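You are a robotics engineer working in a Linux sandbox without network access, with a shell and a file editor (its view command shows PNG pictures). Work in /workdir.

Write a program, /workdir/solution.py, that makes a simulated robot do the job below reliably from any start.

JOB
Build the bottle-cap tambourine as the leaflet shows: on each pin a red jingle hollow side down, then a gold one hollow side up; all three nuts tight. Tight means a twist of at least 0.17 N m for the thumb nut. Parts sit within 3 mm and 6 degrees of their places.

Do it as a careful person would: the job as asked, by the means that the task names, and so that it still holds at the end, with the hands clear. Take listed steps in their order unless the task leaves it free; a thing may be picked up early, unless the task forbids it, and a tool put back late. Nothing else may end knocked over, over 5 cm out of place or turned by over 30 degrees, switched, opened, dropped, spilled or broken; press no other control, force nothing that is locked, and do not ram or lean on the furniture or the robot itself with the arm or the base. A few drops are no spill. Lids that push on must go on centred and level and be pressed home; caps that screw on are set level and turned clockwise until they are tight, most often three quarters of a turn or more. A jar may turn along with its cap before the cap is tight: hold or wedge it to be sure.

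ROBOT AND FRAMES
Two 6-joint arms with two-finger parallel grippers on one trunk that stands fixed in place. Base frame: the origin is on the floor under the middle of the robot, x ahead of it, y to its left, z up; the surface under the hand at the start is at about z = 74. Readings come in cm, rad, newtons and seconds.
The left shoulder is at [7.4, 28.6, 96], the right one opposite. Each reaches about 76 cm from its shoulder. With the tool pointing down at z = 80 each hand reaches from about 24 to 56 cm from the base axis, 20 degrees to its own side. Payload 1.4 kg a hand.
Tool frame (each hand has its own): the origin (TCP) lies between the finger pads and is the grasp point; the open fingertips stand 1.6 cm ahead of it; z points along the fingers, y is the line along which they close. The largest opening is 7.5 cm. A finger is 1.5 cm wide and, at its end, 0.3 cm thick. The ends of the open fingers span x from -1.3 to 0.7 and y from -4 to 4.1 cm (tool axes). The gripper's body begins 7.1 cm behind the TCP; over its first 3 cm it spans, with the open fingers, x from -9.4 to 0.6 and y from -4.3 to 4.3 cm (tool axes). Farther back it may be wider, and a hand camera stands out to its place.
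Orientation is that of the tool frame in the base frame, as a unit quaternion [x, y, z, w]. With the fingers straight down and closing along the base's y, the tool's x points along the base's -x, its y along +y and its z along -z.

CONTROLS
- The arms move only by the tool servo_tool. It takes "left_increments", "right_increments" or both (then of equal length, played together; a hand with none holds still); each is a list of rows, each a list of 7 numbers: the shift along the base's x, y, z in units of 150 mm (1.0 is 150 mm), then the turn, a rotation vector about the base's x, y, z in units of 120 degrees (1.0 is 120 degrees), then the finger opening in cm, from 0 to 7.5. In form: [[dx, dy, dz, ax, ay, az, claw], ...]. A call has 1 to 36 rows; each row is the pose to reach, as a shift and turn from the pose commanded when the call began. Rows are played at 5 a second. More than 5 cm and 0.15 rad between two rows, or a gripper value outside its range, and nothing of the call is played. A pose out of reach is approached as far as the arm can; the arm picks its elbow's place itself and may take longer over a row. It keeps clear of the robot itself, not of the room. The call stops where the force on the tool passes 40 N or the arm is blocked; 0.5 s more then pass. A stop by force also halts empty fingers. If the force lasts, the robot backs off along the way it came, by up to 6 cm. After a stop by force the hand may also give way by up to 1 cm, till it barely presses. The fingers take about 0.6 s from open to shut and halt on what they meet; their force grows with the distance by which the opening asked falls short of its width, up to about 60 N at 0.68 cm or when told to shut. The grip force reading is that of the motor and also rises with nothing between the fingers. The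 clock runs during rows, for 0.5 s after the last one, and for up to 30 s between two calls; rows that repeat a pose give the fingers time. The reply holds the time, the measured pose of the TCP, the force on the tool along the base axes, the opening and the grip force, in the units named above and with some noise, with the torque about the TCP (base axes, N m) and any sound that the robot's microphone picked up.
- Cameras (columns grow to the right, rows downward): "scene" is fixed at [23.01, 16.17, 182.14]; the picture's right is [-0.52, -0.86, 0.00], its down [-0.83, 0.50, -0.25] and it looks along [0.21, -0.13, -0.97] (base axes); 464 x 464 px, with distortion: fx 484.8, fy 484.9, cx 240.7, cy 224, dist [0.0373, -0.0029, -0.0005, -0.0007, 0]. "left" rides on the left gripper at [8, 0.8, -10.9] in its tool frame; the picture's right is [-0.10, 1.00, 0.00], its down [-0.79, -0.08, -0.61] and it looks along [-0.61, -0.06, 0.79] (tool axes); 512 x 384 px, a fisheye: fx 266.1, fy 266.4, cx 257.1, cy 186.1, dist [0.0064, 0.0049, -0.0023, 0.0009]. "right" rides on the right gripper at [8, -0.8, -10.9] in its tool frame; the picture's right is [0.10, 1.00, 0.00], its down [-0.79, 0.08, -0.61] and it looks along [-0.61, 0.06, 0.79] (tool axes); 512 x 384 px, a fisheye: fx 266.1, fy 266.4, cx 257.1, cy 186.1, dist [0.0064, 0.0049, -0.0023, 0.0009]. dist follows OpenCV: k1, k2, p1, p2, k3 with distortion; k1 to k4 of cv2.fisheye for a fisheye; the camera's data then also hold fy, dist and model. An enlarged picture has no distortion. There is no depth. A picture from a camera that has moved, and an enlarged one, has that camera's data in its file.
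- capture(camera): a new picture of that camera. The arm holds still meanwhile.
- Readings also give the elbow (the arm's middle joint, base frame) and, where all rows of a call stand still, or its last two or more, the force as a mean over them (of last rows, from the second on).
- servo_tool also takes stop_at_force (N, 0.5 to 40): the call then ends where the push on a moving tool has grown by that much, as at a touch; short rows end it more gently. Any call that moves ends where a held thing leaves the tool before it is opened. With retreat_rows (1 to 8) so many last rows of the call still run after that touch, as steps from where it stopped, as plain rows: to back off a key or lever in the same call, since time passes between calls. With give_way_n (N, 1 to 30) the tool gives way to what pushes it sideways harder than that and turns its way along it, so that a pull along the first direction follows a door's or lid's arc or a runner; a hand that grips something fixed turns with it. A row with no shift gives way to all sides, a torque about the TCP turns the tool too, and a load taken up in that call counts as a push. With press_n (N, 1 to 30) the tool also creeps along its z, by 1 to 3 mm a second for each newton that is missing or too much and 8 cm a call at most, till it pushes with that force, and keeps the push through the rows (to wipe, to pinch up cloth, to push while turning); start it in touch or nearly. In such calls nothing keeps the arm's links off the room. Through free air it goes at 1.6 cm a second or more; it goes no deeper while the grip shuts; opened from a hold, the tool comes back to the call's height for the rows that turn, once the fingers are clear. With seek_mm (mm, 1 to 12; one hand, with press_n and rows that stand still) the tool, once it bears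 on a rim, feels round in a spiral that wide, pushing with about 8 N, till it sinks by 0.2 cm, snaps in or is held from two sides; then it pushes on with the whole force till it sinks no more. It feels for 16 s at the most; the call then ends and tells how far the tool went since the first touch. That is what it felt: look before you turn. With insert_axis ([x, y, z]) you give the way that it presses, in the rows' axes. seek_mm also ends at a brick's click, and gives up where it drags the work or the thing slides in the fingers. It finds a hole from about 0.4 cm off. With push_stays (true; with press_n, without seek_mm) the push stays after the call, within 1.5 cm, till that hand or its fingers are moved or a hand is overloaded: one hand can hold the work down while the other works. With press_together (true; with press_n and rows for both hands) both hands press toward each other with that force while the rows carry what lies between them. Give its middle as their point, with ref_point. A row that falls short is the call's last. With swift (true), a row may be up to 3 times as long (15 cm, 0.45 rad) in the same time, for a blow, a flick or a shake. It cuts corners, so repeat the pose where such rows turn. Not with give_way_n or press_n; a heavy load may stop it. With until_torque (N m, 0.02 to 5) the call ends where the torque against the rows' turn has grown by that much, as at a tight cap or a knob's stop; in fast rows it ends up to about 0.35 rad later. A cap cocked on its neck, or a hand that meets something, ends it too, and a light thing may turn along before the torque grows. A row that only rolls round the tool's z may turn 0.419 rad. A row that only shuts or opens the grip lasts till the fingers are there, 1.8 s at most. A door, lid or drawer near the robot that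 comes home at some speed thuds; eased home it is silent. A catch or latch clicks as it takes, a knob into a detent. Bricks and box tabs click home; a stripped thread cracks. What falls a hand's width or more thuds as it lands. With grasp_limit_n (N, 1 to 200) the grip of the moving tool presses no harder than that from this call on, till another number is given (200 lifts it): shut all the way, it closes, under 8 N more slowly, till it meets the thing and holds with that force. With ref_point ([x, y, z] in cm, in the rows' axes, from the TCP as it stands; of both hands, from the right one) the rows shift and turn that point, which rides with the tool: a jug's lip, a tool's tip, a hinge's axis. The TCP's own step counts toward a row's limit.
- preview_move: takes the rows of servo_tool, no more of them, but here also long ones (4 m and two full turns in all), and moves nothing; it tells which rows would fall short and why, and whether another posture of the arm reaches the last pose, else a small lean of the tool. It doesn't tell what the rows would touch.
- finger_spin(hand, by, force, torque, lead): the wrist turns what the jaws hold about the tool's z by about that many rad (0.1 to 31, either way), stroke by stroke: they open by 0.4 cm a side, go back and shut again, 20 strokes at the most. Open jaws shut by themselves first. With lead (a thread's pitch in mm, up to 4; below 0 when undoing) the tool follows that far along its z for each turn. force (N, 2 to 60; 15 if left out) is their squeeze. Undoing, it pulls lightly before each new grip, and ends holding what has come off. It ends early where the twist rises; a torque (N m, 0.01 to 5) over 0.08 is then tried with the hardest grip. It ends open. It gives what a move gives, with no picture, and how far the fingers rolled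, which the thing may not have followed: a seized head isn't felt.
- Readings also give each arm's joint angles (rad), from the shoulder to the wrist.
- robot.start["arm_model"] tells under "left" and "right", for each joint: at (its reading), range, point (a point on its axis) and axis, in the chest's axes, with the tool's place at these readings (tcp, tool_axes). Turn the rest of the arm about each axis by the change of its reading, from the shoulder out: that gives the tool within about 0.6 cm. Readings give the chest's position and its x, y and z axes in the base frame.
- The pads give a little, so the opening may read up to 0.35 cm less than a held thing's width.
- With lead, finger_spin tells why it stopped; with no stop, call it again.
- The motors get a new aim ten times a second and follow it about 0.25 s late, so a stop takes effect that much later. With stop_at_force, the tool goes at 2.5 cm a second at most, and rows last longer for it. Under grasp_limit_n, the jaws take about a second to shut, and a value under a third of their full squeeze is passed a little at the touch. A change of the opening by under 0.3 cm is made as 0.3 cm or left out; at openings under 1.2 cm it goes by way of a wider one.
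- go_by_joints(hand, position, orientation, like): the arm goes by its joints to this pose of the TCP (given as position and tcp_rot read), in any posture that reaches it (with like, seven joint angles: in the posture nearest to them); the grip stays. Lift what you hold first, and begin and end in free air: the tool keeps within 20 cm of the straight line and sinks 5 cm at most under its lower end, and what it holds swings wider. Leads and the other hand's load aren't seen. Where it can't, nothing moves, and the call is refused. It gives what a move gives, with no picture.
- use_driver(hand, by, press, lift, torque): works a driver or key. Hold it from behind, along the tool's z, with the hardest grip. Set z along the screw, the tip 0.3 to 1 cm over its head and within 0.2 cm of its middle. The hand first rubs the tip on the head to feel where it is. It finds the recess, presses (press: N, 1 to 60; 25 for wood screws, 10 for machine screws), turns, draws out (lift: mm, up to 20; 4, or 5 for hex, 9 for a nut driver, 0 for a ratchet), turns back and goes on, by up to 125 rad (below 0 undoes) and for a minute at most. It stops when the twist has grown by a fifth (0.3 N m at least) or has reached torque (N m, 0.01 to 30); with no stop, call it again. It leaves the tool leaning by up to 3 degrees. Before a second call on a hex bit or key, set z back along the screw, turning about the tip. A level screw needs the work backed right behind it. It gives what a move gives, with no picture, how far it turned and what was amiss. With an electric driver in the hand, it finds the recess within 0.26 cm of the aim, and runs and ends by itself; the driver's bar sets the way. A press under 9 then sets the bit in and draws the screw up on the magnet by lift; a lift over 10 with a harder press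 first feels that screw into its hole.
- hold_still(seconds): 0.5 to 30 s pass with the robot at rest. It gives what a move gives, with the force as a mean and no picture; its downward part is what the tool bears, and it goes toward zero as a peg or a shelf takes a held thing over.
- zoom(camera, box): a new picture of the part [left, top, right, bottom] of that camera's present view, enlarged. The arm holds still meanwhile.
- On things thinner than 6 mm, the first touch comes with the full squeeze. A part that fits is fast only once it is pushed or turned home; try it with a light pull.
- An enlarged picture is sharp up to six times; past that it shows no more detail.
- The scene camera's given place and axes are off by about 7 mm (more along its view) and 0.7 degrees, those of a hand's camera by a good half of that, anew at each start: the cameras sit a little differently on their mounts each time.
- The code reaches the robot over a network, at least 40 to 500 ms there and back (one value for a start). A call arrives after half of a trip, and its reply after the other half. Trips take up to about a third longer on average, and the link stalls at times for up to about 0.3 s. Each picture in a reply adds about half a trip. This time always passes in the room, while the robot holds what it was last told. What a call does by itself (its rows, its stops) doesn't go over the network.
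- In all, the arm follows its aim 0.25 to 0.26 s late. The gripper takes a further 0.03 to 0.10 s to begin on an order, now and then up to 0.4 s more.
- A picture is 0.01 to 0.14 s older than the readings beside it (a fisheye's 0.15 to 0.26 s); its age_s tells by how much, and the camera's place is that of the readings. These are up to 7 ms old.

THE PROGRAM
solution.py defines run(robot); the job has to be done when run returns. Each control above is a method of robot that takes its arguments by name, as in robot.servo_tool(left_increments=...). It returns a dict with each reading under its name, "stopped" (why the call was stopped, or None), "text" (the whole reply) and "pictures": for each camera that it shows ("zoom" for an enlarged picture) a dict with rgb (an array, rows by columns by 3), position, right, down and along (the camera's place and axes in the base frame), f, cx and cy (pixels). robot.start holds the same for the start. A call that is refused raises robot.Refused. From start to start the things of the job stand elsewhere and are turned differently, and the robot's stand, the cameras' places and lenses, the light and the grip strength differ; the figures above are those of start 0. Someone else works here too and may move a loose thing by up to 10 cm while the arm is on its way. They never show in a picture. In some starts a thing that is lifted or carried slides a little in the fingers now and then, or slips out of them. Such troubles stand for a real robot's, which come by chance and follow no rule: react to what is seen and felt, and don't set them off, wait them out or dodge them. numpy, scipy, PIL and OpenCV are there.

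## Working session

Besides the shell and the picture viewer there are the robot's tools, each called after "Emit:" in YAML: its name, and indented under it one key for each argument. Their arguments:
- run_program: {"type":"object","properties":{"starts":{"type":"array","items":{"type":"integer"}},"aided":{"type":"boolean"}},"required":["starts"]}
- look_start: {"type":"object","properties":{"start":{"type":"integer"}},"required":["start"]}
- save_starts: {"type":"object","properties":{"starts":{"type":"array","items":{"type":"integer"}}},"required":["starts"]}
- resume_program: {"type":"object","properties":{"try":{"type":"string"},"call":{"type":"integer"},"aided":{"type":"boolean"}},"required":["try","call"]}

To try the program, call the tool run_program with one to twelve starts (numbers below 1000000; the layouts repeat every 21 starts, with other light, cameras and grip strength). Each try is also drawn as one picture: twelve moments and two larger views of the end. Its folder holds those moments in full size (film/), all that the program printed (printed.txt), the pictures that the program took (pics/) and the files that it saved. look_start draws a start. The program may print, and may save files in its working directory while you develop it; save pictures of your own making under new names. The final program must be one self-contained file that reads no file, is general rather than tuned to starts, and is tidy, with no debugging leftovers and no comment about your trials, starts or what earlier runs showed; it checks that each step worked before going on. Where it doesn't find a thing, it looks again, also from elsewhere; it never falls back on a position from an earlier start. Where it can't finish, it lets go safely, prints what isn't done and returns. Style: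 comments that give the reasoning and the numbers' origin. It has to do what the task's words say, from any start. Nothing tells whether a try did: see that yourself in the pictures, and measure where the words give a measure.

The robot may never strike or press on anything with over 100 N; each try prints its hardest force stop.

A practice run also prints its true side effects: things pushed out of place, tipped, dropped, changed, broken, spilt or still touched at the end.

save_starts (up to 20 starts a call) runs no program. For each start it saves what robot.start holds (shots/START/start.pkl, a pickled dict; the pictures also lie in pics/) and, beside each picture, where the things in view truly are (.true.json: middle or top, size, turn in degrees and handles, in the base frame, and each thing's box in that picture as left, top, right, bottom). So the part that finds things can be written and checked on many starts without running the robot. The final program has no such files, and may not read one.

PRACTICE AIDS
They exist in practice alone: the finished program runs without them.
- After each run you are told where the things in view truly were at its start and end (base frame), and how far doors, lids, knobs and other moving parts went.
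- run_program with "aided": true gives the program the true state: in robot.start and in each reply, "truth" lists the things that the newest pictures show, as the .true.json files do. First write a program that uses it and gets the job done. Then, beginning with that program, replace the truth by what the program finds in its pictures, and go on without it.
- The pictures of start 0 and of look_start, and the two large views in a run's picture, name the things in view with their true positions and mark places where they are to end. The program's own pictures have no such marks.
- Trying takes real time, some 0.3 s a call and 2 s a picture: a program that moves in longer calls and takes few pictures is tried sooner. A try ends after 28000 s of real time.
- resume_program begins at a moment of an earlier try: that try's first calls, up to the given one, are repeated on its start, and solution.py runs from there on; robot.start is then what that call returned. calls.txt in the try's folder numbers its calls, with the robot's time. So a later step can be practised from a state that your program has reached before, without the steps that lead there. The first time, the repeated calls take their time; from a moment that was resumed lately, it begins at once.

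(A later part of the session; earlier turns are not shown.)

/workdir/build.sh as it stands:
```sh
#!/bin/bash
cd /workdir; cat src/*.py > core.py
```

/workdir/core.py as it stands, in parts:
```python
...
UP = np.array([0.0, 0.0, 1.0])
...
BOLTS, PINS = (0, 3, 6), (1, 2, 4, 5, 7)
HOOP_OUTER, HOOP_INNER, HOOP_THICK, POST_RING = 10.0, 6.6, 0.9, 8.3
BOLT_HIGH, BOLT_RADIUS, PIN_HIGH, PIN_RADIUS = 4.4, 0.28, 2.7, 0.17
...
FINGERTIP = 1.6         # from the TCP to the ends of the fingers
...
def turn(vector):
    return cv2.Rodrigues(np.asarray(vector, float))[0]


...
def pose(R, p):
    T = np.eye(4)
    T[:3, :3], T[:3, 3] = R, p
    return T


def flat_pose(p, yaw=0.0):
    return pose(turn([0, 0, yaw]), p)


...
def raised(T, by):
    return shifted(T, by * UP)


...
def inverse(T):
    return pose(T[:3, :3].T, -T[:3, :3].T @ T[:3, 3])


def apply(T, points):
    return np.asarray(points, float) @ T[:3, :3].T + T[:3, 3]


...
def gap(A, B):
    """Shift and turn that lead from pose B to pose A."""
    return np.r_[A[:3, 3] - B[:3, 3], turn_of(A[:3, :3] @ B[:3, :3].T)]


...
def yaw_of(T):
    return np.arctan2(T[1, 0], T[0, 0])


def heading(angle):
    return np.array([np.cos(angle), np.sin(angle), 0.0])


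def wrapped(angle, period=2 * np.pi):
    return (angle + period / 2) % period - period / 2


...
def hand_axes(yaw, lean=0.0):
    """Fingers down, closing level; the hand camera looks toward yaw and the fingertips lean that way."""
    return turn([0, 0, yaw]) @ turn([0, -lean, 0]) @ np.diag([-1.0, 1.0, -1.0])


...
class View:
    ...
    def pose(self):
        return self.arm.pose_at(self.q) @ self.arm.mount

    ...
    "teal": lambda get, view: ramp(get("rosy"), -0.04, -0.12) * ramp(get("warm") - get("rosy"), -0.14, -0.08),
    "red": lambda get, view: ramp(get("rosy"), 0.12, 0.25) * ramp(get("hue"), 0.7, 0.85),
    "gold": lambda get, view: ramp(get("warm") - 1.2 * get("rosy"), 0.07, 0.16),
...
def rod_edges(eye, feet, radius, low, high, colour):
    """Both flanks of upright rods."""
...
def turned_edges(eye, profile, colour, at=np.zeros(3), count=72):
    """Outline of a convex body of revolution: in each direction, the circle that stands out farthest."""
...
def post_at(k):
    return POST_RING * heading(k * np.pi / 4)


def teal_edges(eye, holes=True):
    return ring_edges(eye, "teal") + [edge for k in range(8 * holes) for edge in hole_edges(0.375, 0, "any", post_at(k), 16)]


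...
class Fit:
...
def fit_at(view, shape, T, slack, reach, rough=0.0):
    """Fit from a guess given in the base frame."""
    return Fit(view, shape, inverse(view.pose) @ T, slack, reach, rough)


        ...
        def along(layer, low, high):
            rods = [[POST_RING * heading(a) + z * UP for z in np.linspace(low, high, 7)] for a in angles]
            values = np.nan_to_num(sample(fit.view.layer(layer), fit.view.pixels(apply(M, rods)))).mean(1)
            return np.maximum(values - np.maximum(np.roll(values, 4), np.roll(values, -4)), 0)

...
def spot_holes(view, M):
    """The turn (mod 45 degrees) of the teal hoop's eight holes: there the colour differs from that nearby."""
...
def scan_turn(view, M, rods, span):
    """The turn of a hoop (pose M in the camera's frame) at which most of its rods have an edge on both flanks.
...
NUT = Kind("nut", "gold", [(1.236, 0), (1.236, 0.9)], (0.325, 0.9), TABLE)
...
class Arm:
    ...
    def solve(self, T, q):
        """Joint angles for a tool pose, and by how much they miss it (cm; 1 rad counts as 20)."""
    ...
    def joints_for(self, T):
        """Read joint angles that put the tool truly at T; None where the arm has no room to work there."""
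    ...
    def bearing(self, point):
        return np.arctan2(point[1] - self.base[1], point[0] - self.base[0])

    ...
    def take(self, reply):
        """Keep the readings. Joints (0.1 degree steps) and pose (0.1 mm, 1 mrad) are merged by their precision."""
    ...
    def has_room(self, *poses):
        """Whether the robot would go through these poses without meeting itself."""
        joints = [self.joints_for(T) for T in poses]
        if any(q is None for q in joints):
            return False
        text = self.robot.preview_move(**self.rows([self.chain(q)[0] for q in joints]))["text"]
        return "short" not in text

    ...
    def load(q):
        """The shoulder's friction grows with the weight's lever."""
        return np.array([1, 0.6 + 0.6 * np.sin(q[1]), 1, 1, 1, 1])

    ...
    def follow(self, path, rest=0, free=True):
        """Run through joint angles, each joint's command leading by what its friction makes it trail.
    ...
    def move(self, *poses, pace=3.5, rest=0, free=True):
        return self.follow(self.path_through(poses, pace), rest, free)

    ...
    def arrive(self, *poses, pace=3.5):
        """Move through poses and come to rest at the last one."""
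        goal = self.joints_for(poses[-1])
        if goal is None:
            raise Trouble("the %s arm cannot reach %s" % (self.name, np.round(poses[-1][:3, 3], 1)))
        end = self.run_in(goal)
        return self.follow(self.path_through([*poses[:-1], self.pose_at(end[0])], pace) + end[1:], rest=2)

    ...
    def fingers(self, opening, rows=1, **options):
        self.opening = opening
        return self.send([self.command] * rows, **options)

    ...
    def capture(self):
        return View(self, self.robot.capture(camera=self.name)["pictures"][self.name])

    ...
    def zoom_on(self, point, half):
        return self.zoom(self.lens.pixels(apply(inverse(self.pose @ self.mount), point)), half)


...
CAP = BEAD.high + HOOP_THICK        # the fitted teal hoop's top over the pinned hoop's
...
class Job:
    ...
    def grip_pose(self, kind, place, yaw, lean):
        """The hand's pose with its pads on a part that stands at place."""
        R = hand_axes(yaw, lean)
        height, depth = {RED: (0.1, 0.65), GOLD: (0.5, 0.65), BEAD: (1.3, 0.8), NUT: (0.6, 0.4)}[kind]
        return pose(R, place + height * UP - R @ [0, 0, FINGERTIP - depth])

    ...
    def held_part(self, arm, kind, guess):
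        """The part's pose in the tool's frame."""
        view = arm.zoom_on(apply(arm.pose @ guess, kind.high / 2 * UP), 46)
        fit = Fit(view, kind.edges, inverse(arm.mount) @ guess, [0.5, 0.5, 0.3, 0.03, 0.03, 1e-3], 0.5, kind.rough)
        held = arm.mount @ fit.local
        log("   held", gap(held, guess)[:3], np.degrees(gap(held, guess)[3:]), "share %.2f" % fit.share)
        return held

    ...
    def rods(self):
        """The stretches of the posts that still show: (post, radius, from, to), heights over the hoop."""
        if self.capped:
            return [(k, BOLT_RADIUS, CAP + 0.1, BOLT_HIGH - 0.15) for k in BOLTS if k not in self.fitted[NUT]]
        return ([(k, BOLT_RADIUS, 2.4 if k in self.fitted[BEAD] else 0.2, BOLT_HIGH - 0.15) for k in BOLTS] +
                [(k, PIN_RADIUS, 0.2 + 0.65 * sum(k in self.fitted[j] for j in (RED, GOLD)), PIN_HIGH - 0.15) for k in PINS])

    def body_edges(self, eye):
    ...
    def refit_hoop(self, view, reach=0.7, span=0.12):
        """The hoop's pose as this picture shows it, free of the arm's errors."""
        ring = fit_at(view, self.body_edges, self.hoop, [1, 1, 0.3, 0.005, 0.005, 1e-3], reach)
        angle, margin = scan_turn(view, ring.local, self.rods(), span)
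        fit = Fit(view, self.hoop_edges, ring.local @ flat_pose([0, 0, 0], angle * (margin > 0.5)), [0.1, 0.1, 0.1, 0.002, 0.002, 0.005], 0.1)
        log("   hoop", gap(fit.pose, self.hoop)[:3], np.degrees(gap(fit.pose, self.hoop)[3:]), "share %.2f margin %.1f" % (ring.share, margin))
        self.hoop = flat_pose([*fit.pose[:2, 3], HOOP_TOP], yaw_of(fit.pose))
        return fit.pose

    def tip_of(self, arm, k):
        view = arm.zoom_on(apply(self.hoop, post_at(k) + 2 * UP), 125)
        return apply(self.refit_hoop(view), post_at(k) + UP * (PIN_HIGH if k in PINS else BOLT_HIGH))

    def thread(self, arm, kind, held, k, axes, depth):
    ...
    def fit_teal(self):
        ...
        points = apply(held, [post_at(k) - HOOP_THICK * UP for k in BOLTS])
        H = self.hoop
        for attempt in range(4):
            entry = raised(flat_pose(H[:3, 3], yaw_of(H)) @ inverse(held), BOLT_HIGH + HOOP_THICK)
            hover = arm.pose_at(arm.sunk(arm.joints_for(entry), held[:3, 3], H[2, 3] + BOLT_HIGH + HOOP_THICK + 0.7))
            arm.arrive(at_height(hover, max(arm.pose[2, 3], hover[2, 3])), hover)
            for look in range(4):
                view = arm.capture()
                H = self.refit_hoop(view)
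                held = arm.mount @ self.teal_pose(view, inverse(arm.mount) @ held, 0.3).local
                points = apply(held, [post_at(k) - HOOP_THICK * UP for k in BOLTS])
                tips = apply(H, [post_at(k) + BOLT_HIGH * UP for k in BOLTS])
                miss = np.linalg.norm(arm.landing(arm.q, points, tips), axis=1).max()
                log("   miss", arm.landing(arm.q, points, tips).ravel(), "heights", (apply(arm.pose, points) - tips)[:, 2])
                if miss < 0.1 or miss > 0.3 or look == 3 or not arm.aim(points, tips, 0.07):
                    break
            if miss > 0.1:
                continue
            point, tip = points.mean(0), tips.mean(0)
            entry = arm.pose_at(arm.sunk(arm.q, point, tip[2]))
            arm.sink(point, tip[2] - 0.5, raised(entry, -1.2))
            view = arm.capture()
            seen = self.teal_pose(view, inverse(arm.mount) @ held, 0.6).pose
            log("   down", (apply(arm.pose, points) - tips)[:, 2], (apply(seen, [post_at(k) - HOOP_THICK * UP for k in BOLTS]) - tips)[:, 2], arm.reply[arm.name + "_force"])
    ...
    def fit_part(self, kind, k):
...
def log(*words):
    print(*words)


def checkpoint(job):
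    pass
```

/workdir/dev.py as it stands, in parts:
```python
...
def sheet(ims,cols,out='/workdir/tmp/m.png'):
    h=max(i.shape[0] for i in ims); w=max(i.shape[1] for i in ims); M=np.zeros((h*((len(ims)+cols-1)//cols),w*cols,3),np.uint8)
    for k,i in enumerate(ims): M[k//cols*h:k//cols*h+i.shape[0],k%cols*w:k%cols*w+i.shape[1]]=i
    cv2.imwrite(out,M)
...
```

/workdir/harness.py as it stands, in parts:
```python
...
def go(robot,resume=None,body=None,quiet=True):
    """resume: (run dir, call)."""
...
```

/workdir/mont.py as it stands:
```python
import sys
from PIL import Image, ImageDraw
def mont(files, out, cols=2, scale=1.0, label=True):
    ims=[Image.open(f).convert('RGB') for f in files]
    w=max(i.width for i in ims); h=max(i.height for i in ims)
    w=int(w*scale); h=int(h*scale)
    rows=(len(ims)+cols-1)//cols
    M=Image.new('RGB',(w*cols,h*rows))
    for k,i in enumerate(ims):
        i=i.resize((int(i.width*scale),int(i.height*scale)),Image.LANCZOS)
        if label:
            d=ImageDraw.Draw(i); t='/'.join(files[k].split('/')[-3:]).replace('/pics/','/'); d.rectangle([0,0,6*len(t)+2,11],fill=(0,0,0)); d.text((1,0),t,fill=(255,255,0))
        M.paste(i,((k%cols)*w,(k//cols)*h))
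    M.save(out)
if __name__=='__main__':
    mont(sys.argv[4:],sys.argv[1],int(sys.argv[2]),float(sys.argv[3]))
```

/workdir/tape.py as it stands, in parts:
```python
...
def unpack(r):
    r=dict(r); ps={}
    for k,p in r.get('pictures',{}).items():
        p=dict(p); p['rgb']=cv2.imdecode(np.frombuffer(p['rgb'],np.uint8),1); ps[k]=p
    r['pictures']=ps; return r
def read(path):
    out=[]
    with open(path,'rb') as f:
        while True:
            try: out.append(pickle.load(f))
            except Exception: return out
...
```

```bash
cd /workdir && ls runs/014_start7/pics | head -30 | tr '\n' ' '; cat > tmp/a.py <<'E'
from dev import *
tp=read('runs/014_start7/tape.pkl')
ims=[cv2.resize(list(unpack(tp[c-78][2])['pictures'].values())[0]['rgb'][...,::-1],None,fx=1,fy=1) for c in (115,133,139)]
sheet(ims,3)
class T: pass
job=harness.load('runs/014_start7/ck_140.pkl',None); print(job.hoop[:3,3],job.loose[NUT])
E
./py tmp/a.py
```

```text
105_zoom.json 105_zoom.png 111_zoom.json 111_zoom.png 119_zoom.json 119_zoom.png 125_zoom.json 125_zoom.png 128_zoom.json 128_zoom.png 130_zoom.json 130_zoom.png 136_zoom.json 136_zoom.png 137_zoom.json 137_zoom.png 139_left.json 139_left.png 143_left.json 143_left.png 148_left.json 148_left.png 151_left.json 151_left.png 153_left.json 153_left.png 161_left.json 161_left.png 163_left.json 163_left.png [41.98 -4.3  74.9 ] [array([ 59.19, -34.31,  74.  ]), array([ 22.21, -11.31,  74.  ]), array([ 26.61, -15.44,  74.  ])]
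```

View /workdir/tmp/m.png

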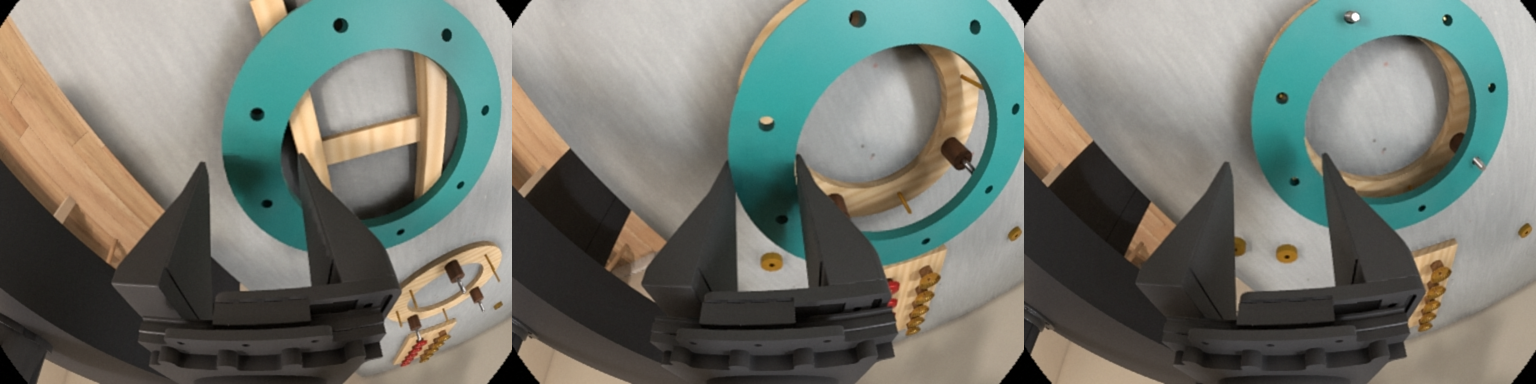

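```bash
cd /workdir && python3 - <<'E'
p='/workdir/src/40_job.py'; s=open(p).read()
s=s.replace('''        angle, margin = scan_turn(view, ring.local, self.rods(), span)
''','''        if self.capped:
            angle, margin = wrapped(spot_holes(view, raised_local(ring.local, CAP)), np.pi / 4), 1
        else:
            angle, margin = scan_turn(view, ring.local, self.rods(), span)
'''.replace('raised_local(ring.local, CAP)','ring.local @ flat_pose(CAP * UP)'))
s=s.replace('''        return apply(self.refit_hoop(view), post_at(k) + UP * (PIN_HIGH if k in PINS else BOLT_HIGH))
''','''        H = self.refit_hoop(view)
        tip = apply(H, post_at(k) + UP * (PIN_HIGH if k in PINS else BOLT_HIGH))
        if self.capped:     # the teal hoop has play on the bolts
            fit = fit_at(view, bolt_end_edges, flat_pose(tip), [0.2, 0.2, 0.01, 1e-3, 1e-3, 1e-3], 0.25)
            log("   bolt", fit.pose[:3, 3] - tip, "share %.2f" % fit.share)
            tip = fit.pose[:3, 3]
        return tip
''')
open(p,'w').write(s)
p='/workdir/src/20_vision.py'; s=open(p).read()
s=s.replace('''def teal_edges(''','''def bolt_end_edges(eye):
    """The end of a bolt, its tip at z = 0, against the teal hoop."""
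    (points, along, out, layer), = turned_edges(eye, [(0.19, 0), (0.29, -0.1)], "not teal", count=32)
    upper = out[:, 2] > 0
    return [(points[upper], along[upper], out[upper], layer)] + rod_edges(eye, [np.zeros(3)], 0.29, -1.1, -0.1, layer)


def teal_edges(''')
s=s.replace('''    "red": lambda''','''    "not teal": lambda get, view: 1 - get("teal"),
    "red": lambda''')
open(p,'w').write(s)
E
./build.sh; cat > solution.py <<'E'
import sys; sys.path.insert(0,'/workdir')
import harness, core
from core import *
def body(job):
    job.fit_part(NUT,6); core.checkpoint(job)
    arm,entry,held=job.last
    def state(w):
        r=arm.reply; core.log(w,gap(arm.pose,entry)[:3],np.degrees(gap(arm.pose,entry)[3:]),r['right_force'],r['right_torque'],r['right_width'],'t',r['t'])
    state('on'); job.held_part(arm,NUT,held)
    for n in range(3):
        r=job.robot.finger_spin(hand='right',by=6.3,force=15,torque=0.08,lead=1.5); arm.take(r); state('spun')
        core.log([l for l in r['text'].split('\n') if not l.startswith(('left_','right_','t:','chest'))])
        job.held_part(arm,NUT,held)
def run(robot):
    harness.go(robot,resume=('014_start7',140),body=body)
E
```

```text
(no output)
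```

Emit:
resume_program:
  try: "014_start7"
  call: 140

```text
start 7: the program ran to its end; ended at 296 s after 22 calls; force stops 0; side effects: tamb nut is still touched; picture: runs/015_start7/film.png
truly, at the start (base frame, cm): pinned hoop middle [43.4, -4.0, 76.6], turned 0.0 degrees; teal hoop middle [36.8, 26.0, 75.9], turned -90.0 degrees; red jingle middle [39.0, -27.0, 76.5], turned -101.0 degrees; gold jingle middle [44.5, -28.1, 77.0], turned -101.0 degrees; red jingle middle [38.0, -32.1, 76.5], turned -78.0 degrees; gold jingle middle [43.5, -33.2, 77.0], turned -78.0 degrees; red jingle middle [37.0, -37.2, 76.5], turned -55.0 degrees; gold jingle middle [42.5, -38.3, 77.0], turned -55.0 degrees; red jingle middle [35.9, -42.3, 76.5], turned -32.0 degrees; gold jingle middle [41.4, -43.4, 77.0], turned -32.0 degrees; red jingle middle [34.9, -47.4, 76.5], turned -9.0 degrees; gold jingle middle [40.4, -48.5, 77.0], turned -9.0 degrees; spacer bead middle [27.3, 3.1, 75.1], turned 46.0 degrees; spacer bead middle [25.3, 11.1, 75.1], turned -53.0 degrees; spacer bead middle [21.1, 8.1, 75.1], turned -74.0 degrees; thumb nut middle [28.3, -15.2, 74.4], turned -66.0 degrees
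truly, at the end (base frame, cm): pinned hoop middle [43.4, -4.0, 76.6], turned 1.0 degrees; teal hoop middle [43.4, -4.1, 77.5], turned -89.0 degrees; red jingle middle [39.0, -27.0, 76.5], turned -101.0 degrees; gold jingle middle [44.5, -28.1, 77.0], turned -101.0 degrees; red jingle middle [38.0, -32.1, 76.5], turned -78.0 degrees; gold jingle middle [43.5, -33.2, 77.0], turned -78.0 degrees; red jingle middle [37.0, -37.2, 76.5], turned -55.0 degrees; gold jingle middle [42.5, -38.3, 77.0], turned -55.0 degrees; red jingle middle [35.9, -42.3, 76.5], turned -32.0 degrees; gold jingle middle [41.4, -43.4, 77.0], turned -32.0 degrees; red jingle middle [34.9, -47.4, 76.5], turned -9.0 degrees; gold jingle middle [40.4, -48.5, 77.0], turned -9.0 degrees; spacer bead middle [43.3, 4.3, 76.0], turned -43.0 degrees; spacer bead middle [37.6, -9.9, 76.0], turned -12.0 degrees; thumb nut middle [37.5, -10.0, 79.7], turned -54.0 degrees; thumb nut middle [23.9, -11.1, 74.4], turned -179.0 degrees
```

```bash
cd /workdir && D=$(ls -d runs/* | tail -1); cut -c1-400 $D/log.txt | head -70; ls $D/pics/*.png | tail -6 | xargs ./py mont.py tmp/m.png 6 0.5
```

```text
[141] nut to 6 left lean 0.0 rolls 1.5 1.5 t 255.6
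[143]    found nut [ 26.56 -15.36  74.08] share 0.81
[144]    grip off [ 0.35 -0.34  0.4 ]
[145]    width 2.41 14.9
[148]    held [-0.   -0.36  0.04] [-0.36 -0.65  0.01] share 0.55
[150]    hoop [-0.15 -0.18  0.06] [ 0.12  0.41 -1.32] share 0.61 margin 1.0
[150]    bolt [ 0.01 -0.    0.  ] share 0.33
[150]    miss [[0.3  0.12]]
[151]    aimed True 2.8 s [[-0.01  0.04]]
[152]    hoop [ 0.05 -0.07  0.07] [0.05 0.27 1.36] share 0.62 margin 1.0
[152]    bolt [-0.08  0.16 -0.  ] share 0.13
[152]    miss [[-0.1   0.07]]
[153]    aimed True 2.8 s [[-0.02 -0.03]]
[154]    hoop [-0.01 -0.    0.05] [ 0.08  0.29 -1.4 ] share 0.62 margin 1.0
[154]    bolt [-0.01 -0.01 -0.  ] share 0.30
[154]    final [[0.06 0.01]]
[155]    down [ 0.09 -0.07 -0.25] [-1.9, 2.8, -0.2]
[155] checkpoint
[155] on [ 0.08 -0.06 -0.25] [-0.27 -0.23 -0.02] [-0.8, 0.5, 0.1] [-0.06, -0.01, -0.04] 7.49 t 284.1
[156]    held [ 0.01  0.   -0.03] [-0.05  0.27 -0.  ] share 0.77
[157] spun [ 0.09 -0.08 -0.24] [-0.29 -0.25 -0.03] [0.5, -0.4, 0.3] [-0.04, -0.01, -0.04] 0.0 t 291.0
[157] ['fingers rolled: 0.0', 'strokes: 0', 'stopped: the jaws are shut, and hold nothing']
[158]    held [ 0.02  0.   -0.03] [-0.1   0.21 -0.  ] share 0.77
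[159] spun [ 0.1  -0.07 -0.24] [-0.29 -0.26 -0.02] [0.0, 0.3, 1.1] [-0.04, -0.01, -0.08] 0.0 t 293.5
[159] ['fingers rolled: 0.0', 'strokes: 0', 'stopped: the jaws are shut, and hold nothing']
[160]    held [ 0.01  0.   -0.03] [-0.04  0.27 -0.  ] share 0.77
[161] spun [ 0.1  -0.08 -0.25] [-0.3  -0.25 -0.02] [-0.2, 0.2, 0.2] [-0.03, 0.0, -0.03] 0.0 t 295.9
[161] ['fingers rolled: 0.0', 'strokes: 0', 'stopped: the jaws are shut, and hold nothing']
[162]    held [ 0.01  0.   -0.03] [-0.05  0.27 -0.  ] share 0.78
```

View /workdir/tmp/m.png

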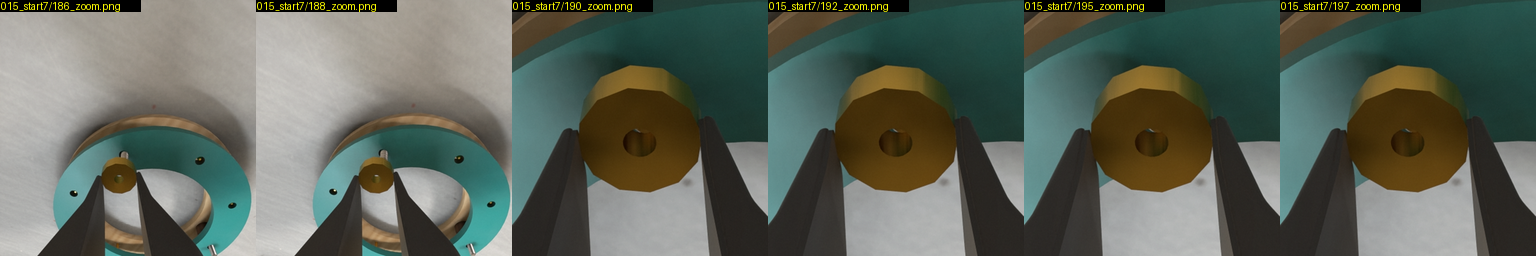

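```bash
cd /workdir && cat > solution.py <<'E'
import sys; sys.path.insert(0,'/workdir')
import harness, core
from core import *
def body(job):
    both=job.arms; job.arms=(job.right,); job.fit_part(NUT,6); job.arms=both; core.checkpoint(job)
    arm,entry,held=job.last
    def state(w):
        r=arm.reply; core.log(w,gap(arm.pose,entry)[:3],np.degrees(gap(arm.pose,entry)[3:]),r['right_force'],r['right_torque'],r['right_width'],'t',r['t'])
    state('on'); job.held_part(arm,NUT,held)
    for n in range(3):
        r=job.robot.finger_spin(hand='right',by=6.3,force=15,torque=0.08,lead=1.5); arm.take(r); state('spun')
        core.log([l for l in r['text'].split('\n') if not l.startswith(('left_','right_','t:','chest'))])
        job.held_part(arm,NUT,held)
def run(robot):
    harness.go(robot,resume=('014_start7',140),body=body)
E
cat > last.sh <<'E'
#!/bin/bash
cd /workdir; D=$(ls -d runs/* | tail -1); cut -c1-${2:-250} $D/log.txt | tail -n ${1:-60}
E
chmod +x last.sh
```

```text
(no output)
```

Emit:
resume_program:
  try: "014_start7"
  call: 140

```text
start 7: the program ran to its end; ended at 258 s after 14 calls; force stops 0; side effects: none; picture: runs/016_start7/film.png
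truly, at the start (base frame, cm): pinned hoop middle [43.4, -4.0, 76.6], turned 0.0 degrees; teal hoop middle [36.8, 26.0, 75.9], turned -90.0 degrees; red jingle middle [39.0, -27.0, 76.5], turned -101.0 degrees; gold jingle middle [44.5, -28.1, 77.0], turned -101.0 degrees; red jingle middle [38.0, -32.1, 76.5], turned -78.0 degrees; gold jingle middle [43.5, -33.2, 77.0], turned -78.0 degrees; red jingle middle [37.0, -37.2, 76.5], turned -55.0 degrees; gold jingle middle [42.5, -38.3, 77.0], turned -55.0 degrees; red jingle middle [35.9, -42.3, 76.5], turned -32.0 degrees; gold jingle middle [41.4, -43.4, 77.0], turned -32.0 degrees; red jingle middle [34.9, -47.4, 76.5], turned -9.0 degrees; gold jingle middle [40.4, -48.5, 77.0], turned -9.0 degrees; spacer bead middle [27.3, 3.1, 75.1], turned 46.0 degrees; spacer bead middle [25.3, 11.1, 75.1], turned -53.0 degrees; spacer bead middle [21.1, 8.1, 75.1], turned -74.0 degrees; thumb nut middle [28.3, -15.2, 74.4], turned -66.0 degrees
truly, at the end (base frame, cm): pinned hoop middle [43.4, -4.0, 76.6], turned 1.0 degrees; teal hoop middle [43.4, -4.1, 77.5], turned -90.0 degrees; red jingle middle [39.0, -27.0, 76.5], turned -101.0 degrees; gold jingle middle [44.5, -28.1, 77.0], turned -101.0 degrees; red jingle middle [38.0, -32.1, 76.5], turned -78.0 degrees; gold jingle middle [43.5, -33.2, 77.0], turned -78.0 degrees; red jingle middle [37.0, -37.2, 76.5], turned -55.0 degrees; gold jingle middle [42.5, -38.3, 77.0], turned -55.0 degrees; red jingle middle [35.9, -42.3, 76.5], turned -32.0 degrees; gold jingle middle [41.4, -43.4, 77.0], turned -32.0 degrees; red jingle middle [34.9, -47.4, 76.5], turned -9.0 degrees; gold jingle middle [40.4, -48.5, 77.0], turned -9.0 degrees; spacer bead middle [49.3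, -9.9, 76.0], turned 57.0 degrees; spacer bead middle [43.3, 4.3, 76.0], turned -43.0 degrees; spacer bead middle [37.6, -9.9, 76.0], turned -12.0 degrees; thumb nut middle [28.3, -15.2, 74.4], turned -66.0 degrees
both=job.arms; job.arms=(job.right,); job.fit_part(NUT,6); job.arms=both; core.checkpoint(job)
                                          ~~~~~~~~~~~~^^^^^^^
  File "/workdir/core.py", line 1181, in fit_part
    arm, lean, first, last = self.carry_plan(self.arms, kind, place, post, LEANS[:1] if kind is NUT else LEANS)
    ^^^^^^^^^^^^^^^^^^^^^^
TypeError: cannot unpack non-iterable NoneType object
```

```bash
cd /workdir && ./last.sh 40 400; D=$(ls -d runs/* | tail -1); ls $D/pics/*.png | tail -5 | xargs ./py mont.py tmp/m.png 5 0.6
```

```text
[154] Traceback (most recent call last):
  File "/workdir/harness.py", line 31, in go
    try: (body or core.Job.steps)(job)
         ~~~~~~~~~~~~~~~~~~~~~~~~^^^^^
  File "solution.py", line 5, in body
    both=job.arms; job.arms=(job.right,); job.fit_part(NUT,6); job.arms=both; core.checkpoint(job)
                                          ~~~~~~~~~~~~^^^^^^^
  File "/workdir/core.py", line 1181, in fit_part
    arm, lean, first, last = self.carry_plan(self.arms, kind, place, post, LEANS[:1] if kind is NUT else LEANS)
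    ^^^^^^^^^^^^^^^^^^^^^^
TypeError: cannot unpack non-iterable NoneType object
ls: cannot access 'runs/016_start7/pics/*.png': No such file or directory
Traceback (most recent call last):
  File "/workdir/mont.py", line 16, in <module>
    mont(sys.argv[4:],sys.argv[1],int(sys.argv[2]),float(sys.argv[3]))
    ~~~~^^^^^^^^^^^^^^^^^^^^^^^^^^^^^^^^^^^^^^^^^^^^^^^^^^^^^^^^^^^^^^
  File "/workdir/mont.py", line 5, in mont
    w=max(i.width for i in ims); h=max(i.height for i in ims)
ValueError: max() iterable argument is empty
```

View /workdir/tmp/m.png

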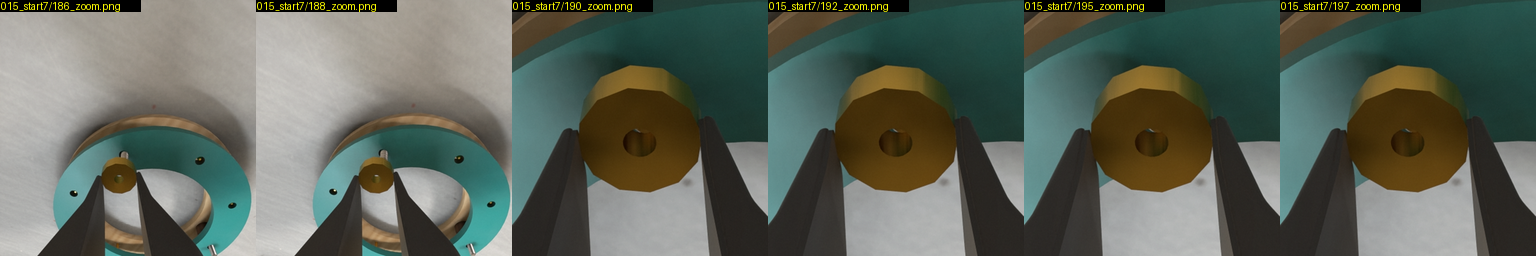

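```bash
cd /workdir && cat > tmp/a.py <<'E'
from dev import *
tp=read('runs/016_start7/tape.pkl')
for n,kw,r in tp[1:4]: print(r['text'][:170], list(r.keys()))
E
./py tmp/a.py
```

```text
right hand would fall short: row 1, 2 (row 1: the arm would meet the other arm; short by 7.3 cm and 0.244 rad; no clear posture reaches the last pose from here; it does w ['stopped', 'text', 'right hand would fall short', 'pictures']
right hand would fall short: row 1, 2 (row 1: the arm would meet the other arm; short by 8.9 cm and 0.436 rad; no clear posture reaches the last pose from here; it does w ['stopped', 'text', 'right hand would fall short', 'pictures']
right hand would fall short: row 1, 2 (row 1: the arm would meet the other arm; short by 5.3 cm and 0.105 rad; no clear posture reaches the last pose from here; it does w ['stopped', 'text', 'right hand would fall short', 'pictures']
```

```bash
cd /workdir && sed -i 's/    both=job.arms; job.arms/    job.park(job.left); both=job.arms; job.arms/' solution.py
```

```text
(no output)
```

Emit:
resume_program:
  try: "014_start7"
  call: 140

```text
start 7: the program ran to its end; ended at 384 s after 21 calls; force stops 0; side effects: tamb nut is still touched; picture: runs/017_start7/film.png
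truly, at the start (base frame, cm): pinned hoop middle [43.4, -4.0, 76.6], turned 0.0 degrees; teal hoop middle [36.8, 26.0, 75.9], turned -90.0 degrees; red jingle middle [39.0, -27.0, 76.5], turned -101.0 degrees; gold jingle middle [44.5, -28.1, 77.0], turned -101.0 degrees; red jingle middle [38.0, -32.1, 76.5], turned -78.0 degrees; gold jingle middle [43.5, -33.2, 77.0], turned -78.0 degrees; red jingle middle [37.0, -37.2, 76.5], turned -55.0 degrees; gold jingle middle [42.5, -38.3, 77.0], turned -55.0 degrees; red jingle middle [35.9, -42.3, 76.5], turned -32.0 degrees; gold jingle middle [41.4, -43.4, 77.0], turned -32.0 degrees; red jingle middle [34.9, -47.4, 76.5], turned -9.0 degrees; gold jingle middle [40.4, -48.5, 77.0], turned -9.0 degrees; spacer bead middle [27.3, 3.1, 75.1], turned 46.0 degrees; spacer bead middle [25.3, 11.1, 75.1], turned -53.0 degrees; spacer bead middle [21.1, 8.1, 75.1], turned -74.0 degrees; thumb nut middle [28.3, -15.2, 74.4], turned -66.0 degrees
truly, at the end (base frame, cm): pinned hoop middle [43.6, -4.0, 76.6], turned 1.0 degrees; teal hoop middle [43.6, -4.1, 77.5], turned -89.0 degrees; red jingle middle [39.0, -27.0, 76.5], turned -101.0 degrees; gold jingle middle [44.5, -28.1, 77.0], turned -101.0 degrees; red jingle middle [38.0, -32.1, 76.5], turned -78.0 degrees; gold jingle middle [43.5, -33.2, 77.0], turned -78.0 degrees; red jingle middle [37.0, -37.2, 76.5], turned -55.0 degrees; gold jingle middle [42.5, -38.3, 77.0], turned -55.0 degrees; red jingle middle [35.9, -42.3, 76.5], turned -32.0 degrees; gold jingle middle [41.4, -43.4, 77.0], turned -32.0 degrees; red jingle middle [34.9, -47.4, 76.5], turned -9.0 degrees; gold jingle middle [40.4, -48.5, 77.0], turned -9.0 degrees; spacer bead middle [49.6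, -9.8, 76.0], turned 58.0 degrees; thumb nut middle [37.9, -10.0, 79.0], turned -158.0 degrees; thumb nut middle [23.9, -11.1, 74.4], turned -179.0 degrees; thumb nut middle [61.5, -33.5, 74.4], turned -163.0 degrees
```

```bash
cd /workdir && ./last.sh 40 400; D=$(ls -d runs/* | tail -1); ls $D/pics/*.png | tail -5 | xargs ./py mont.py tmp/m.png 5 0.6
```

```text
[142] nut to 6 right lean 0.0 rolls 0.0 0.0 t 74.5
[144]    found nut [ 26.43 -15.33  74.15] share 0.84
[145]    grip off [-0.19 -0.06 -0.16]
[146]    width 2.38 13.6
[149]    held [ 0.03  0.05 -0.04] [ 0.37 -0.14  0.  ] share 0.53
[151]    hoop [-0.24 -0.21  0.08] [ 0.51  0.31 -1.57] share 0.67 margin 1.0
[151]    bolt [0.02 0.01 0.  ] share 0.87
[151]    miss [[0.39 0.1 ]]
[152]    aimed True 2.8 s [[ 0.   -0.03]]
[153]    hoop [ 0.01 -0.04  0.08] [0.47 0.29 0.69] share 0.65 margin 1.0
[153]    bolt [-0.1   0.07  0.  ] share 0.83
[153]    final [[0.05 0.01]]
[154]    down [ 0.14  0.07 -0.43] [-1.3, -0.4, -0.1]
[154] checkpoint
[154] on [ 0.13  0.06 -0.43] [ 0.29 -0.28  0.04] [-1.3, -0.4, -0.1] [0.04, -0.01, -0.06] 2.38 t 285.8
[155]    held [ 0.    0.01 -0.02] [-0.54 -1.32 -0.02] share 0.73
[156] spun [ 0.22  0.21 -1.39] [  -1.7     0.29 -122.91] [-0.9, -0.7, 2.0] [-0.11, -0.17, -0.06] 7.49 t 334.9
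[156] ['stopped: the force on the tool changed by as much as was asked; the commanded pose is now the measured one', 'fingers rolled: 1.518', 'strokes: 2']
[157]    held [ 0.03 -0.22 -0.64] [-1.35 -0.42 -0.02] share 0.85
[158] spun [ 0.4   0.14 -1.17] [  -1.89    0.43 -123.29] [3.2, 2.4, 1.8] [-0.12, 0.08, 0.06] 2.28 t 360.8
[158] ['fingers rolled: 0.052', 'strokes: 3', 'stopped: the arm has no room for the strokes']
[159]    held [-0.08  0.01 -0.43] [-1.46 -0.33 -0.02] share 0.65
[160] spun [ 0.58  0.19 -0.99] [  -2.13    0.8  -123.48] [1.2, 1.4, 1.8] [-0.1, 0.02, 0.11] 2.28 t 383.3
[160] ['fingers rolled: 0.052', 'strokes: 3', 'stopped: the arm has no room for the strokes']
[161]    held [-0.18  0.02 -0.23] [-1.71 -0.43 -0.03] share 0.67
```

View /workdir/tmp/m.png

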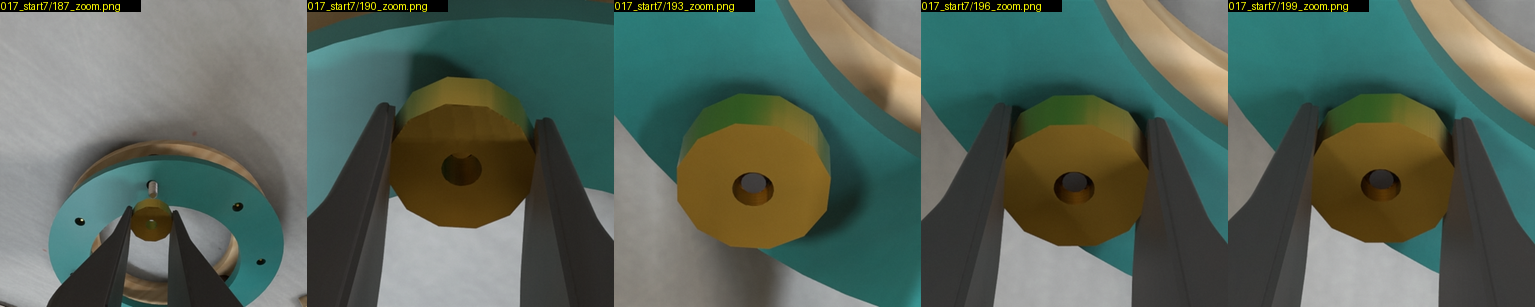

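```bash
cd /workdir && cat > solution.py <<'E'
import sys; sys.path.insert(0,'/workdir')
import harness, core
from core import *
def body(job):
    arm,entry,held=job.last; log=core.log
    def look():
        H=job.refit_hoop(arm.zoom_on(apply(job.hoop,post_at(6)+2*UP),125))
        P=H@flat_pose(post_at(6)+3.6*UP)
        v=arm.zoom_on(apply(P,.45*UP),46); f=fit_at(v,NUT.edges,P,[.5,.5,.7,.01,.01,1e-3],0.6,NUT.rough)
        tr=[(t['name'][:3],t['centre'],t['yaw']) for t in job.robot.capture(camera='right').get('truth',[]) if 'hoop' in t['name'] or ('nut' in t['name'] and t['centre'][2]>76)]
        log('NUT',(inverse(H)@f.pose)[:3,3]-post_at(6),'%.2f'%f.share,tr); return f.pose[:3,3]
    b=arm.bearing(arm.pose[:3,3])
    arm.fingers(3.9); arm.move(raised(arm.pose,0.5),pace=0.5,rest=1); c=look()
    for n in range(7):
        G=lambda roll,dz=0: raised(job.grip_pose(NUT,c,b+roll,0),dz)
        now=wrapped(yaw_of(arm.pose)+np.pi-b)
        arm.move(*[G(r,0.6) for r in np.linspace(now,1.4,8)],pace=4); arm.arrive(G(1.4),pace=1)
        arm.fingers(0,grasp_limit_n=15)
        for a in np.linspace(1.4,-1.4,5)[:-1]:
            arm.follow([arm.joints_for(G(r)) for r in np.linspace(a,a-0.7,8)[1:]],free=False)
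            r=arm.reply; lag=arm.solve(arm.command,arm.q)[0]-arm.q
            log('  ',gap(arm.pose,G(a-0.7))[:3],'%.1f'%np.degrees(gap(arm.pose,G(a-0.7))[5]),r['right_force'],r['right_torque'],r['right_width'],'lag6 %.1f'%(lag[5]*1e3))
        arm.fingers(3.9); arm.move(raised(arm.pose,0.5),pace=0.5,rest=1); c=look()
        core.checkpoint(job)
def run(robot):
    harness.go(robot,resume=('017_start7',154),body=body)
E
```

```text
(no output)
```

Emit:
resume_program:
  try: "017_start7"
  call: 154
  aided: true

```text
start 7: the program ran to its end; ended at 447 s after 89 calls; force stops 0; side effects: none; picture: runs/018_start7/film.png
truly, at the start (base frame, cm): pinned hoop middle [43.4, -4.0, 76.6], turned 0.0 degrees; teal hoop middle [36.8, 26.0, 75.9], turned -90.0 degrees; red jingle middle [39.0, -27.0, 76.5], turned -101.0 degrees; gold jingle middle [44.5, -28.1, 77.0], turned -101.0 degrees; red jingle middle [38.0, -32.1, 76.5], turned -78.0 degrees; gold jingle middle [43.5, -33.2, 77.0], turned -78.0 degrees; red jingle middle [37.0, -37.2, 76.5], turned -55.0 degrees; gold jingle middle [42.5, -38.3, 77.0], turned -55.0 degrees; red jingle middle [35.9, -42.3, 76.5], turned -32.0 degrees; gold jingle middle [41.4, -43.4, 77.0], turned -32.0 degrees; red jingle middle [34.9, -47.4, 76.5], turned -9.0 degrees; gold jingle middle [40.4, -48.5, 77.0], turned -9.0 degrees; spacer bead middle [27.3, 3.1, 75.1], turned 46.0 degrees; spacer bead middle [25.3, 11.1, 75.1], turned -53.0 degrees; spacer bead middle [21.1, 8.1, 75.1], turned -74.0 degrees; thumb nut middle [28.3, -15.2, 74.4], turned -66.0 degrees
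truly, at the end (base frame, cm): pinned hoop middle [43.0, -4.3, 76.6], turned -2.0 degrees; teal hoop middle [43.0, -4.3, 77.5], turned -92.0 degrees; red jingle middle [39.0, -27.0, 76.5], turned -101.0 degrees; gold jingle middle [44.5, -28.1, 77.0], turned -101.0 degrees; red jingle middle [38.0, -32.1, 76.5], turned -78.0 degrees; gold jingle middle [43.5, -33.2, 77.0], turned -78.0 degrees; red jingle middle [37.0, -37.2, 76.5], turned -55.0 degrees; gold jingle middle [42.5, -38.3, 77.0], turned -55.0 degrees; red jingle middle [35.9, -42.3, 76.5], turned -32.0 degrees; gold jingle middle [41.4, -43.4, 77.0], turned -32.0 degrees; red jingle middle [34.9, -47.4, 76.5], turned -9.0 degrees; gold jingle middle [40.4, -48.5, 77.0], turned -9.0 degrees; spacer bead middle [48.7, -10.4, 76.0], turned 54.0 degrees; thumb nut middle [36.9, -9.9, 78.7], turned -91.0 degrees; thumb nut middle [23.9, -11.1, 74.4], turned -179.0 degrees; thumb nut middle [61.5, -33.5, 74.4], turned -163.0 degrees
```

```bash
cd /workdir && ./last.sh 80 200 | grep -v -E "hoop \[|checkpoint"
```

```text
[159] NUT [0.01 0.1  3.64] 0.82 [('pin', [43.4, -4.0, 76.6], 1.0), ('tea', [43.4, -4.1, 77.5], -90.0), ('thu', [37.5, -9.9, 79.0], -71.0)]
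[163]    [-0.05 -0.18 -0.09] 2.1 [-6.5, -4.4, 0.3] [-0.02, -0.03, 0.09] 2.41 lag6 47.2
[164]    [-0.12 -0.13 -0.13] 1.9 [-7.7, -4.7, 0.8] [0.0, -0.07, 0.06] 2.41 lag6 41.6
[165]    [-0.02 -0.08 -0.03] 1.7 [5.9, 4.5, -1.1] [-0.1, -0.03, 0.06] 2.41 lag6 38.9
[166]    [-0.05 -0.05 -0.03] 2.0 [6.2, 3.9, -2.1] [-0.03, 0.02, 0.09] 2.41 lag6 45.4
[171] NUT [0.08 0.05 3.6 ] 0.78 [('pin', [43.3, -4.0, 76.6], 0.0), ('tea', [43.3, -4.1, 77.5], -90.0), ('thu', [37.4, -9.9, 79.0], 130.0)]
[175]    [-0.07 -0.1  -0.19] 1.2 [-7.6, -4.9, 0.5] [0.04, -0.08, 0.1] 2.28 lag6 29.7
[176]    [-0.16 -0.21 -0.22] 0.3 [-6.7, -4.0, -0.3] [0.02, -0.03, 0.1] 2.24 lag6 18.2
[177]    [ 0.01 -0.07 -0.16] 2.0 [4.9, 3.9, 0.4] [-0.01, -0.15, 0.1] 2.24 lag6 43.2
[178]    [-0.05 -0.11 -0.13] 1.8 [6.9, 4.5, -0.8] [-0.09, 0.07, 0.13] 2.24 lag6 43.0
[183] NUT [0.14 0.05 3.54] 0.75 [('pin', [43.3, -4.1, 76.6], 0.0), ('tea', [43.3, -4.2, 77.5], -90.0), ('thu', [37.3, -9.9, 79.0], -23.0)]
[187]    [-0.09 -0.12 -0.16] 1.9 [-5.4, -3.3, 0.6] [-0.01, 0.11, 0.08] 2.41 lag6 42.2
[188]    [-0.17 -0.15 -0.21] 1.8 [-5.6, -2.8, 0.2] [-0.02, 0.08, 0.1] 2.41 lag6 41.2
[189]    [-0.11 -0.06 -0.14] 1.9 [5.5, 3.9, -1.8] [0.02, -0.04, 0.1] 2.41 lag6 41.6
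[190]    [-0.1   0.05 -0.12] 2.0 [5.9, 3.7, -1.9] [0.0, -0.01, 0.1] 2.41 lag6 42.5
[195] NUT [-0.04  0.03  3.49] 0.75 [('pin', [43.2, -4.1, 76.6], -1.0), ('tea', [43.2, -4.2, 77.5], -91.0), ('thu', [37.2, -9.9, 78.9], 178.0)]
[199]    [ 0.02 -0.12  0.03] 2.1 [-6.9, -4.2, 1.3] [-0.04, 0.08, 0.06] 2.28 lag6 45.1
[200]    [ 0.01 -0.06  0.01] 1.8 [-4.1, -1.2, 3.3] [-0.15, 0.02, 0.08] 2.28 lag6 39.6
[201]    [ 0.06 -0.05  0.09] 1.8 [7.1, 4.5, -1.3] [-0.13, 0.09, 0.09] 2.28 lag6 40.6
[202]    [ 0.05 -0.05  0.1 ] 2.1 [4.3, 3.2, -0.8] [0.01, -0.09, 0.07] 2.28 lag6 47.0
[207] NUT [0.04 0.04 3.46] 0.79 [('pin', [43.2, -4.1, 76.6], -1.0), ('tea', [43.2, -4.2, 77.5], -91.0), ('thu', [37.2, -9.9, 78.9], 23.0)]
[211]    [-0.33 -0.16 -0.22] 0.7 [-7.3, -4.5, 0.2] [0.02, -0.01, 0.09] 2.41 lag6 20.6
[212]    [-0.37 -0.17 -0.28] 1.8 [-7.7, -4.5, -0.4] [0.0, -0.12, 0.12] 2.41 lag6 38.5
[213]    [-0.27 -0.07 -0.19] 2.0 [6.6, 6.0, -1.9] [0.01, -0.02, 0.1] 2.41 lag6 40.8
[214]    [-0.25  0.03 -0.18] 2.1 [5.7, 5.5, -2.2] [0.03, -0.04, 0.07] 2.41 lag6 43.5
[219] NUT [0.08 0.03 3.42] 0.75 [('pin', [43.1, -4.2, 76.6], -2.0), ('tea', [43.1, -4.3, 77.5], -92.0), ('thu', [37.0, -9.9, 78.8], -136.0)]
[223]    [-0.01 -0.19 -0.03] 1.9 [-6.3, -4.2, 0.8] [-0.04, 0.01, 0.11] 2.28 lag6 43.1
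[224]    [-0.15 -0.1  -0.06] 2.0 [-7.5, -5.2, 0.4] [-0.04, -0.14, 0.06] 2.28 lag6 42.9
[225]    [-0.1   0.02 -0.  ] 2.0 [6.3, 4.8, -0.7] [-0.06, 0.02, 0.07] 2.28 lag6 41.4
[226]    [-0.08  0.1  -0.01] 1.2 [5.6, 3.6, -0.4] [0.01, -0.01, 0.08] 2.28 lag6 28.7
[231] NUT [0.08 0.05 3.38] 0.74 [('pin', [43.1, -4.2, 76.6], -2.0), ('tea', [43.1, -4.3, 77.5], -92.0), ('thu', [37.0, -9.9, 78.8], 68.0)]
[235]    [ 0.01 -0.08 -0.04] 2.0 [-7.1, -5.3, 1.0] [-0.01, -0.11, 0.08] 2.41 lag6 42.9
[236]    [-0.05 -0.07 -0.06] 1.8 [-7.4, -4.0, 0.3] [-0.11, -0.13, 0.04] 2.41 lag6 39.3
[237]    [ 0.03 -0.02  0.01] 1.9 [6.1, 4.8, -0.6] [-0.05, -0.05, 0.08] 2.41 lag6 41.1
[238]    [0.01 0.   0.02] 2.0 [5.1, 3.5, -0.6] [0.02, -0.03, 0.11] 2.41 lag6 44.2
[243] NUT [0.09 0.06 3.33] 0.76 [('pin', [43.0, -4.3, 76.6], -2.0), ('tea', [43.0, -4.3, 77.5], -92.0), ('thu', [36.9, -9.9, 78.7], -91.0)]
```

```bash
cd /workdir && ls runs/018_start7 | grep ck_ | tr '\n' ' '; cat > solution.py <<'E'
import sys; sys.path.insert(0,'/workdir')
import harness, core
from core import *
def body(job):
    arm,entry,held=job.last; log=core.log; L=job.left
    def look():
        H=job.refit_hoop(arm.zoom_on(apply(job.hoop,post_at(6)+2*UP),125))
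        P=H@flat_pose(post_at(6)+3.3*UP)
        v=arm.zoom_on(apply(P,.45*UP),46); f=fit_at(v,NUT.edges,P,[.5,.5,.7,.01,.01,1e-3],0.6,NUT.rough)
        tr=[(t['name'][:3],t['centre'],t['yaw']) for t in job.robot.capture(camera='right').get('truth',[]) if 'pinned' in t['name'] or ('nut' in t['name'] and t['centre'][2]>76)]
        log('NUT',(inverse(H)@f.pose)[:3,3]-post_at(6),'%.2f'%f.share,tr); return f.pose[:3,3]
    b=arm.bearing(arm.pose[:3,3]); c=look()
    p=job.hoop[:3,3]+POST_RING*heading(1.18)+CAP*UP
    R=turn([-0.7,0,0])@hand_axes(0,0); P=pose(R,p-R@[-0.3,0,FINGERTIP]); L.opening=0
    log('room',L.has_room(raised(P,6),P), L.joints_for(P))
    L.arrive(raised(P,6),raised(P,1)); log('over',L.reply['left_force'])
    L.move(raised(P,-1.8),pace=0.5,free=False); log('press',gap(L.pose,P)[:3],L.reply['left_force'],L.reply['left_torque']); core.checkpoint(job)
    for n in range(7):
        G=lambda roll,dz=0: raised(job.grip_pose(NUT,c,b+roll,0),dz)
        now=wrapped(yaw_of(arm.pose)+np.pi-b)
        arm.move(*[G(r,0.3) for r in np.linspace(now,1.4,8)],pace=4); arm.arrive(G(1.4),pace=1)
        arm.fingers(0,grasp_limit_n=8)
        for a in np.linspace(1.4,-1.4,5)[:-1]:
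            arm.follow([arm.joints_for(G(r)) for r in np.linspace(a,a-0.7,8)[1:]],free=False)
            r=arm.reply; lag=arm.solve(arm.command,arm.q)[0]-arm.q
            log('  ',gap(arm.pose,G(a-0.7))[:3],'%.1f'%np.degrees(gap(arm.pose,G(a-0.7))[5]),r['right_torque'][2],r['right_width'],r['right_grip_force'],'lag6 %.1f'%(lag[5]*1e3))
            if lag[5]>0.09: break
        arm.fingers(3.9); arm.move(raised(arm.pose,0.3),pace=0.5,rest=1); c=look()
        core.checkpoint(job)
        if lag[5]>0.09: break
def run(robot):
    harness.go(robot,resume=('018_start7',243),body=body)
E
```

```text
ck_171.pkl ck_183.pkl ck_195.pkl ck_207.pkl ck_219.pkl ck_231.pkl ck_243.pkl ck_start.pkl 
```

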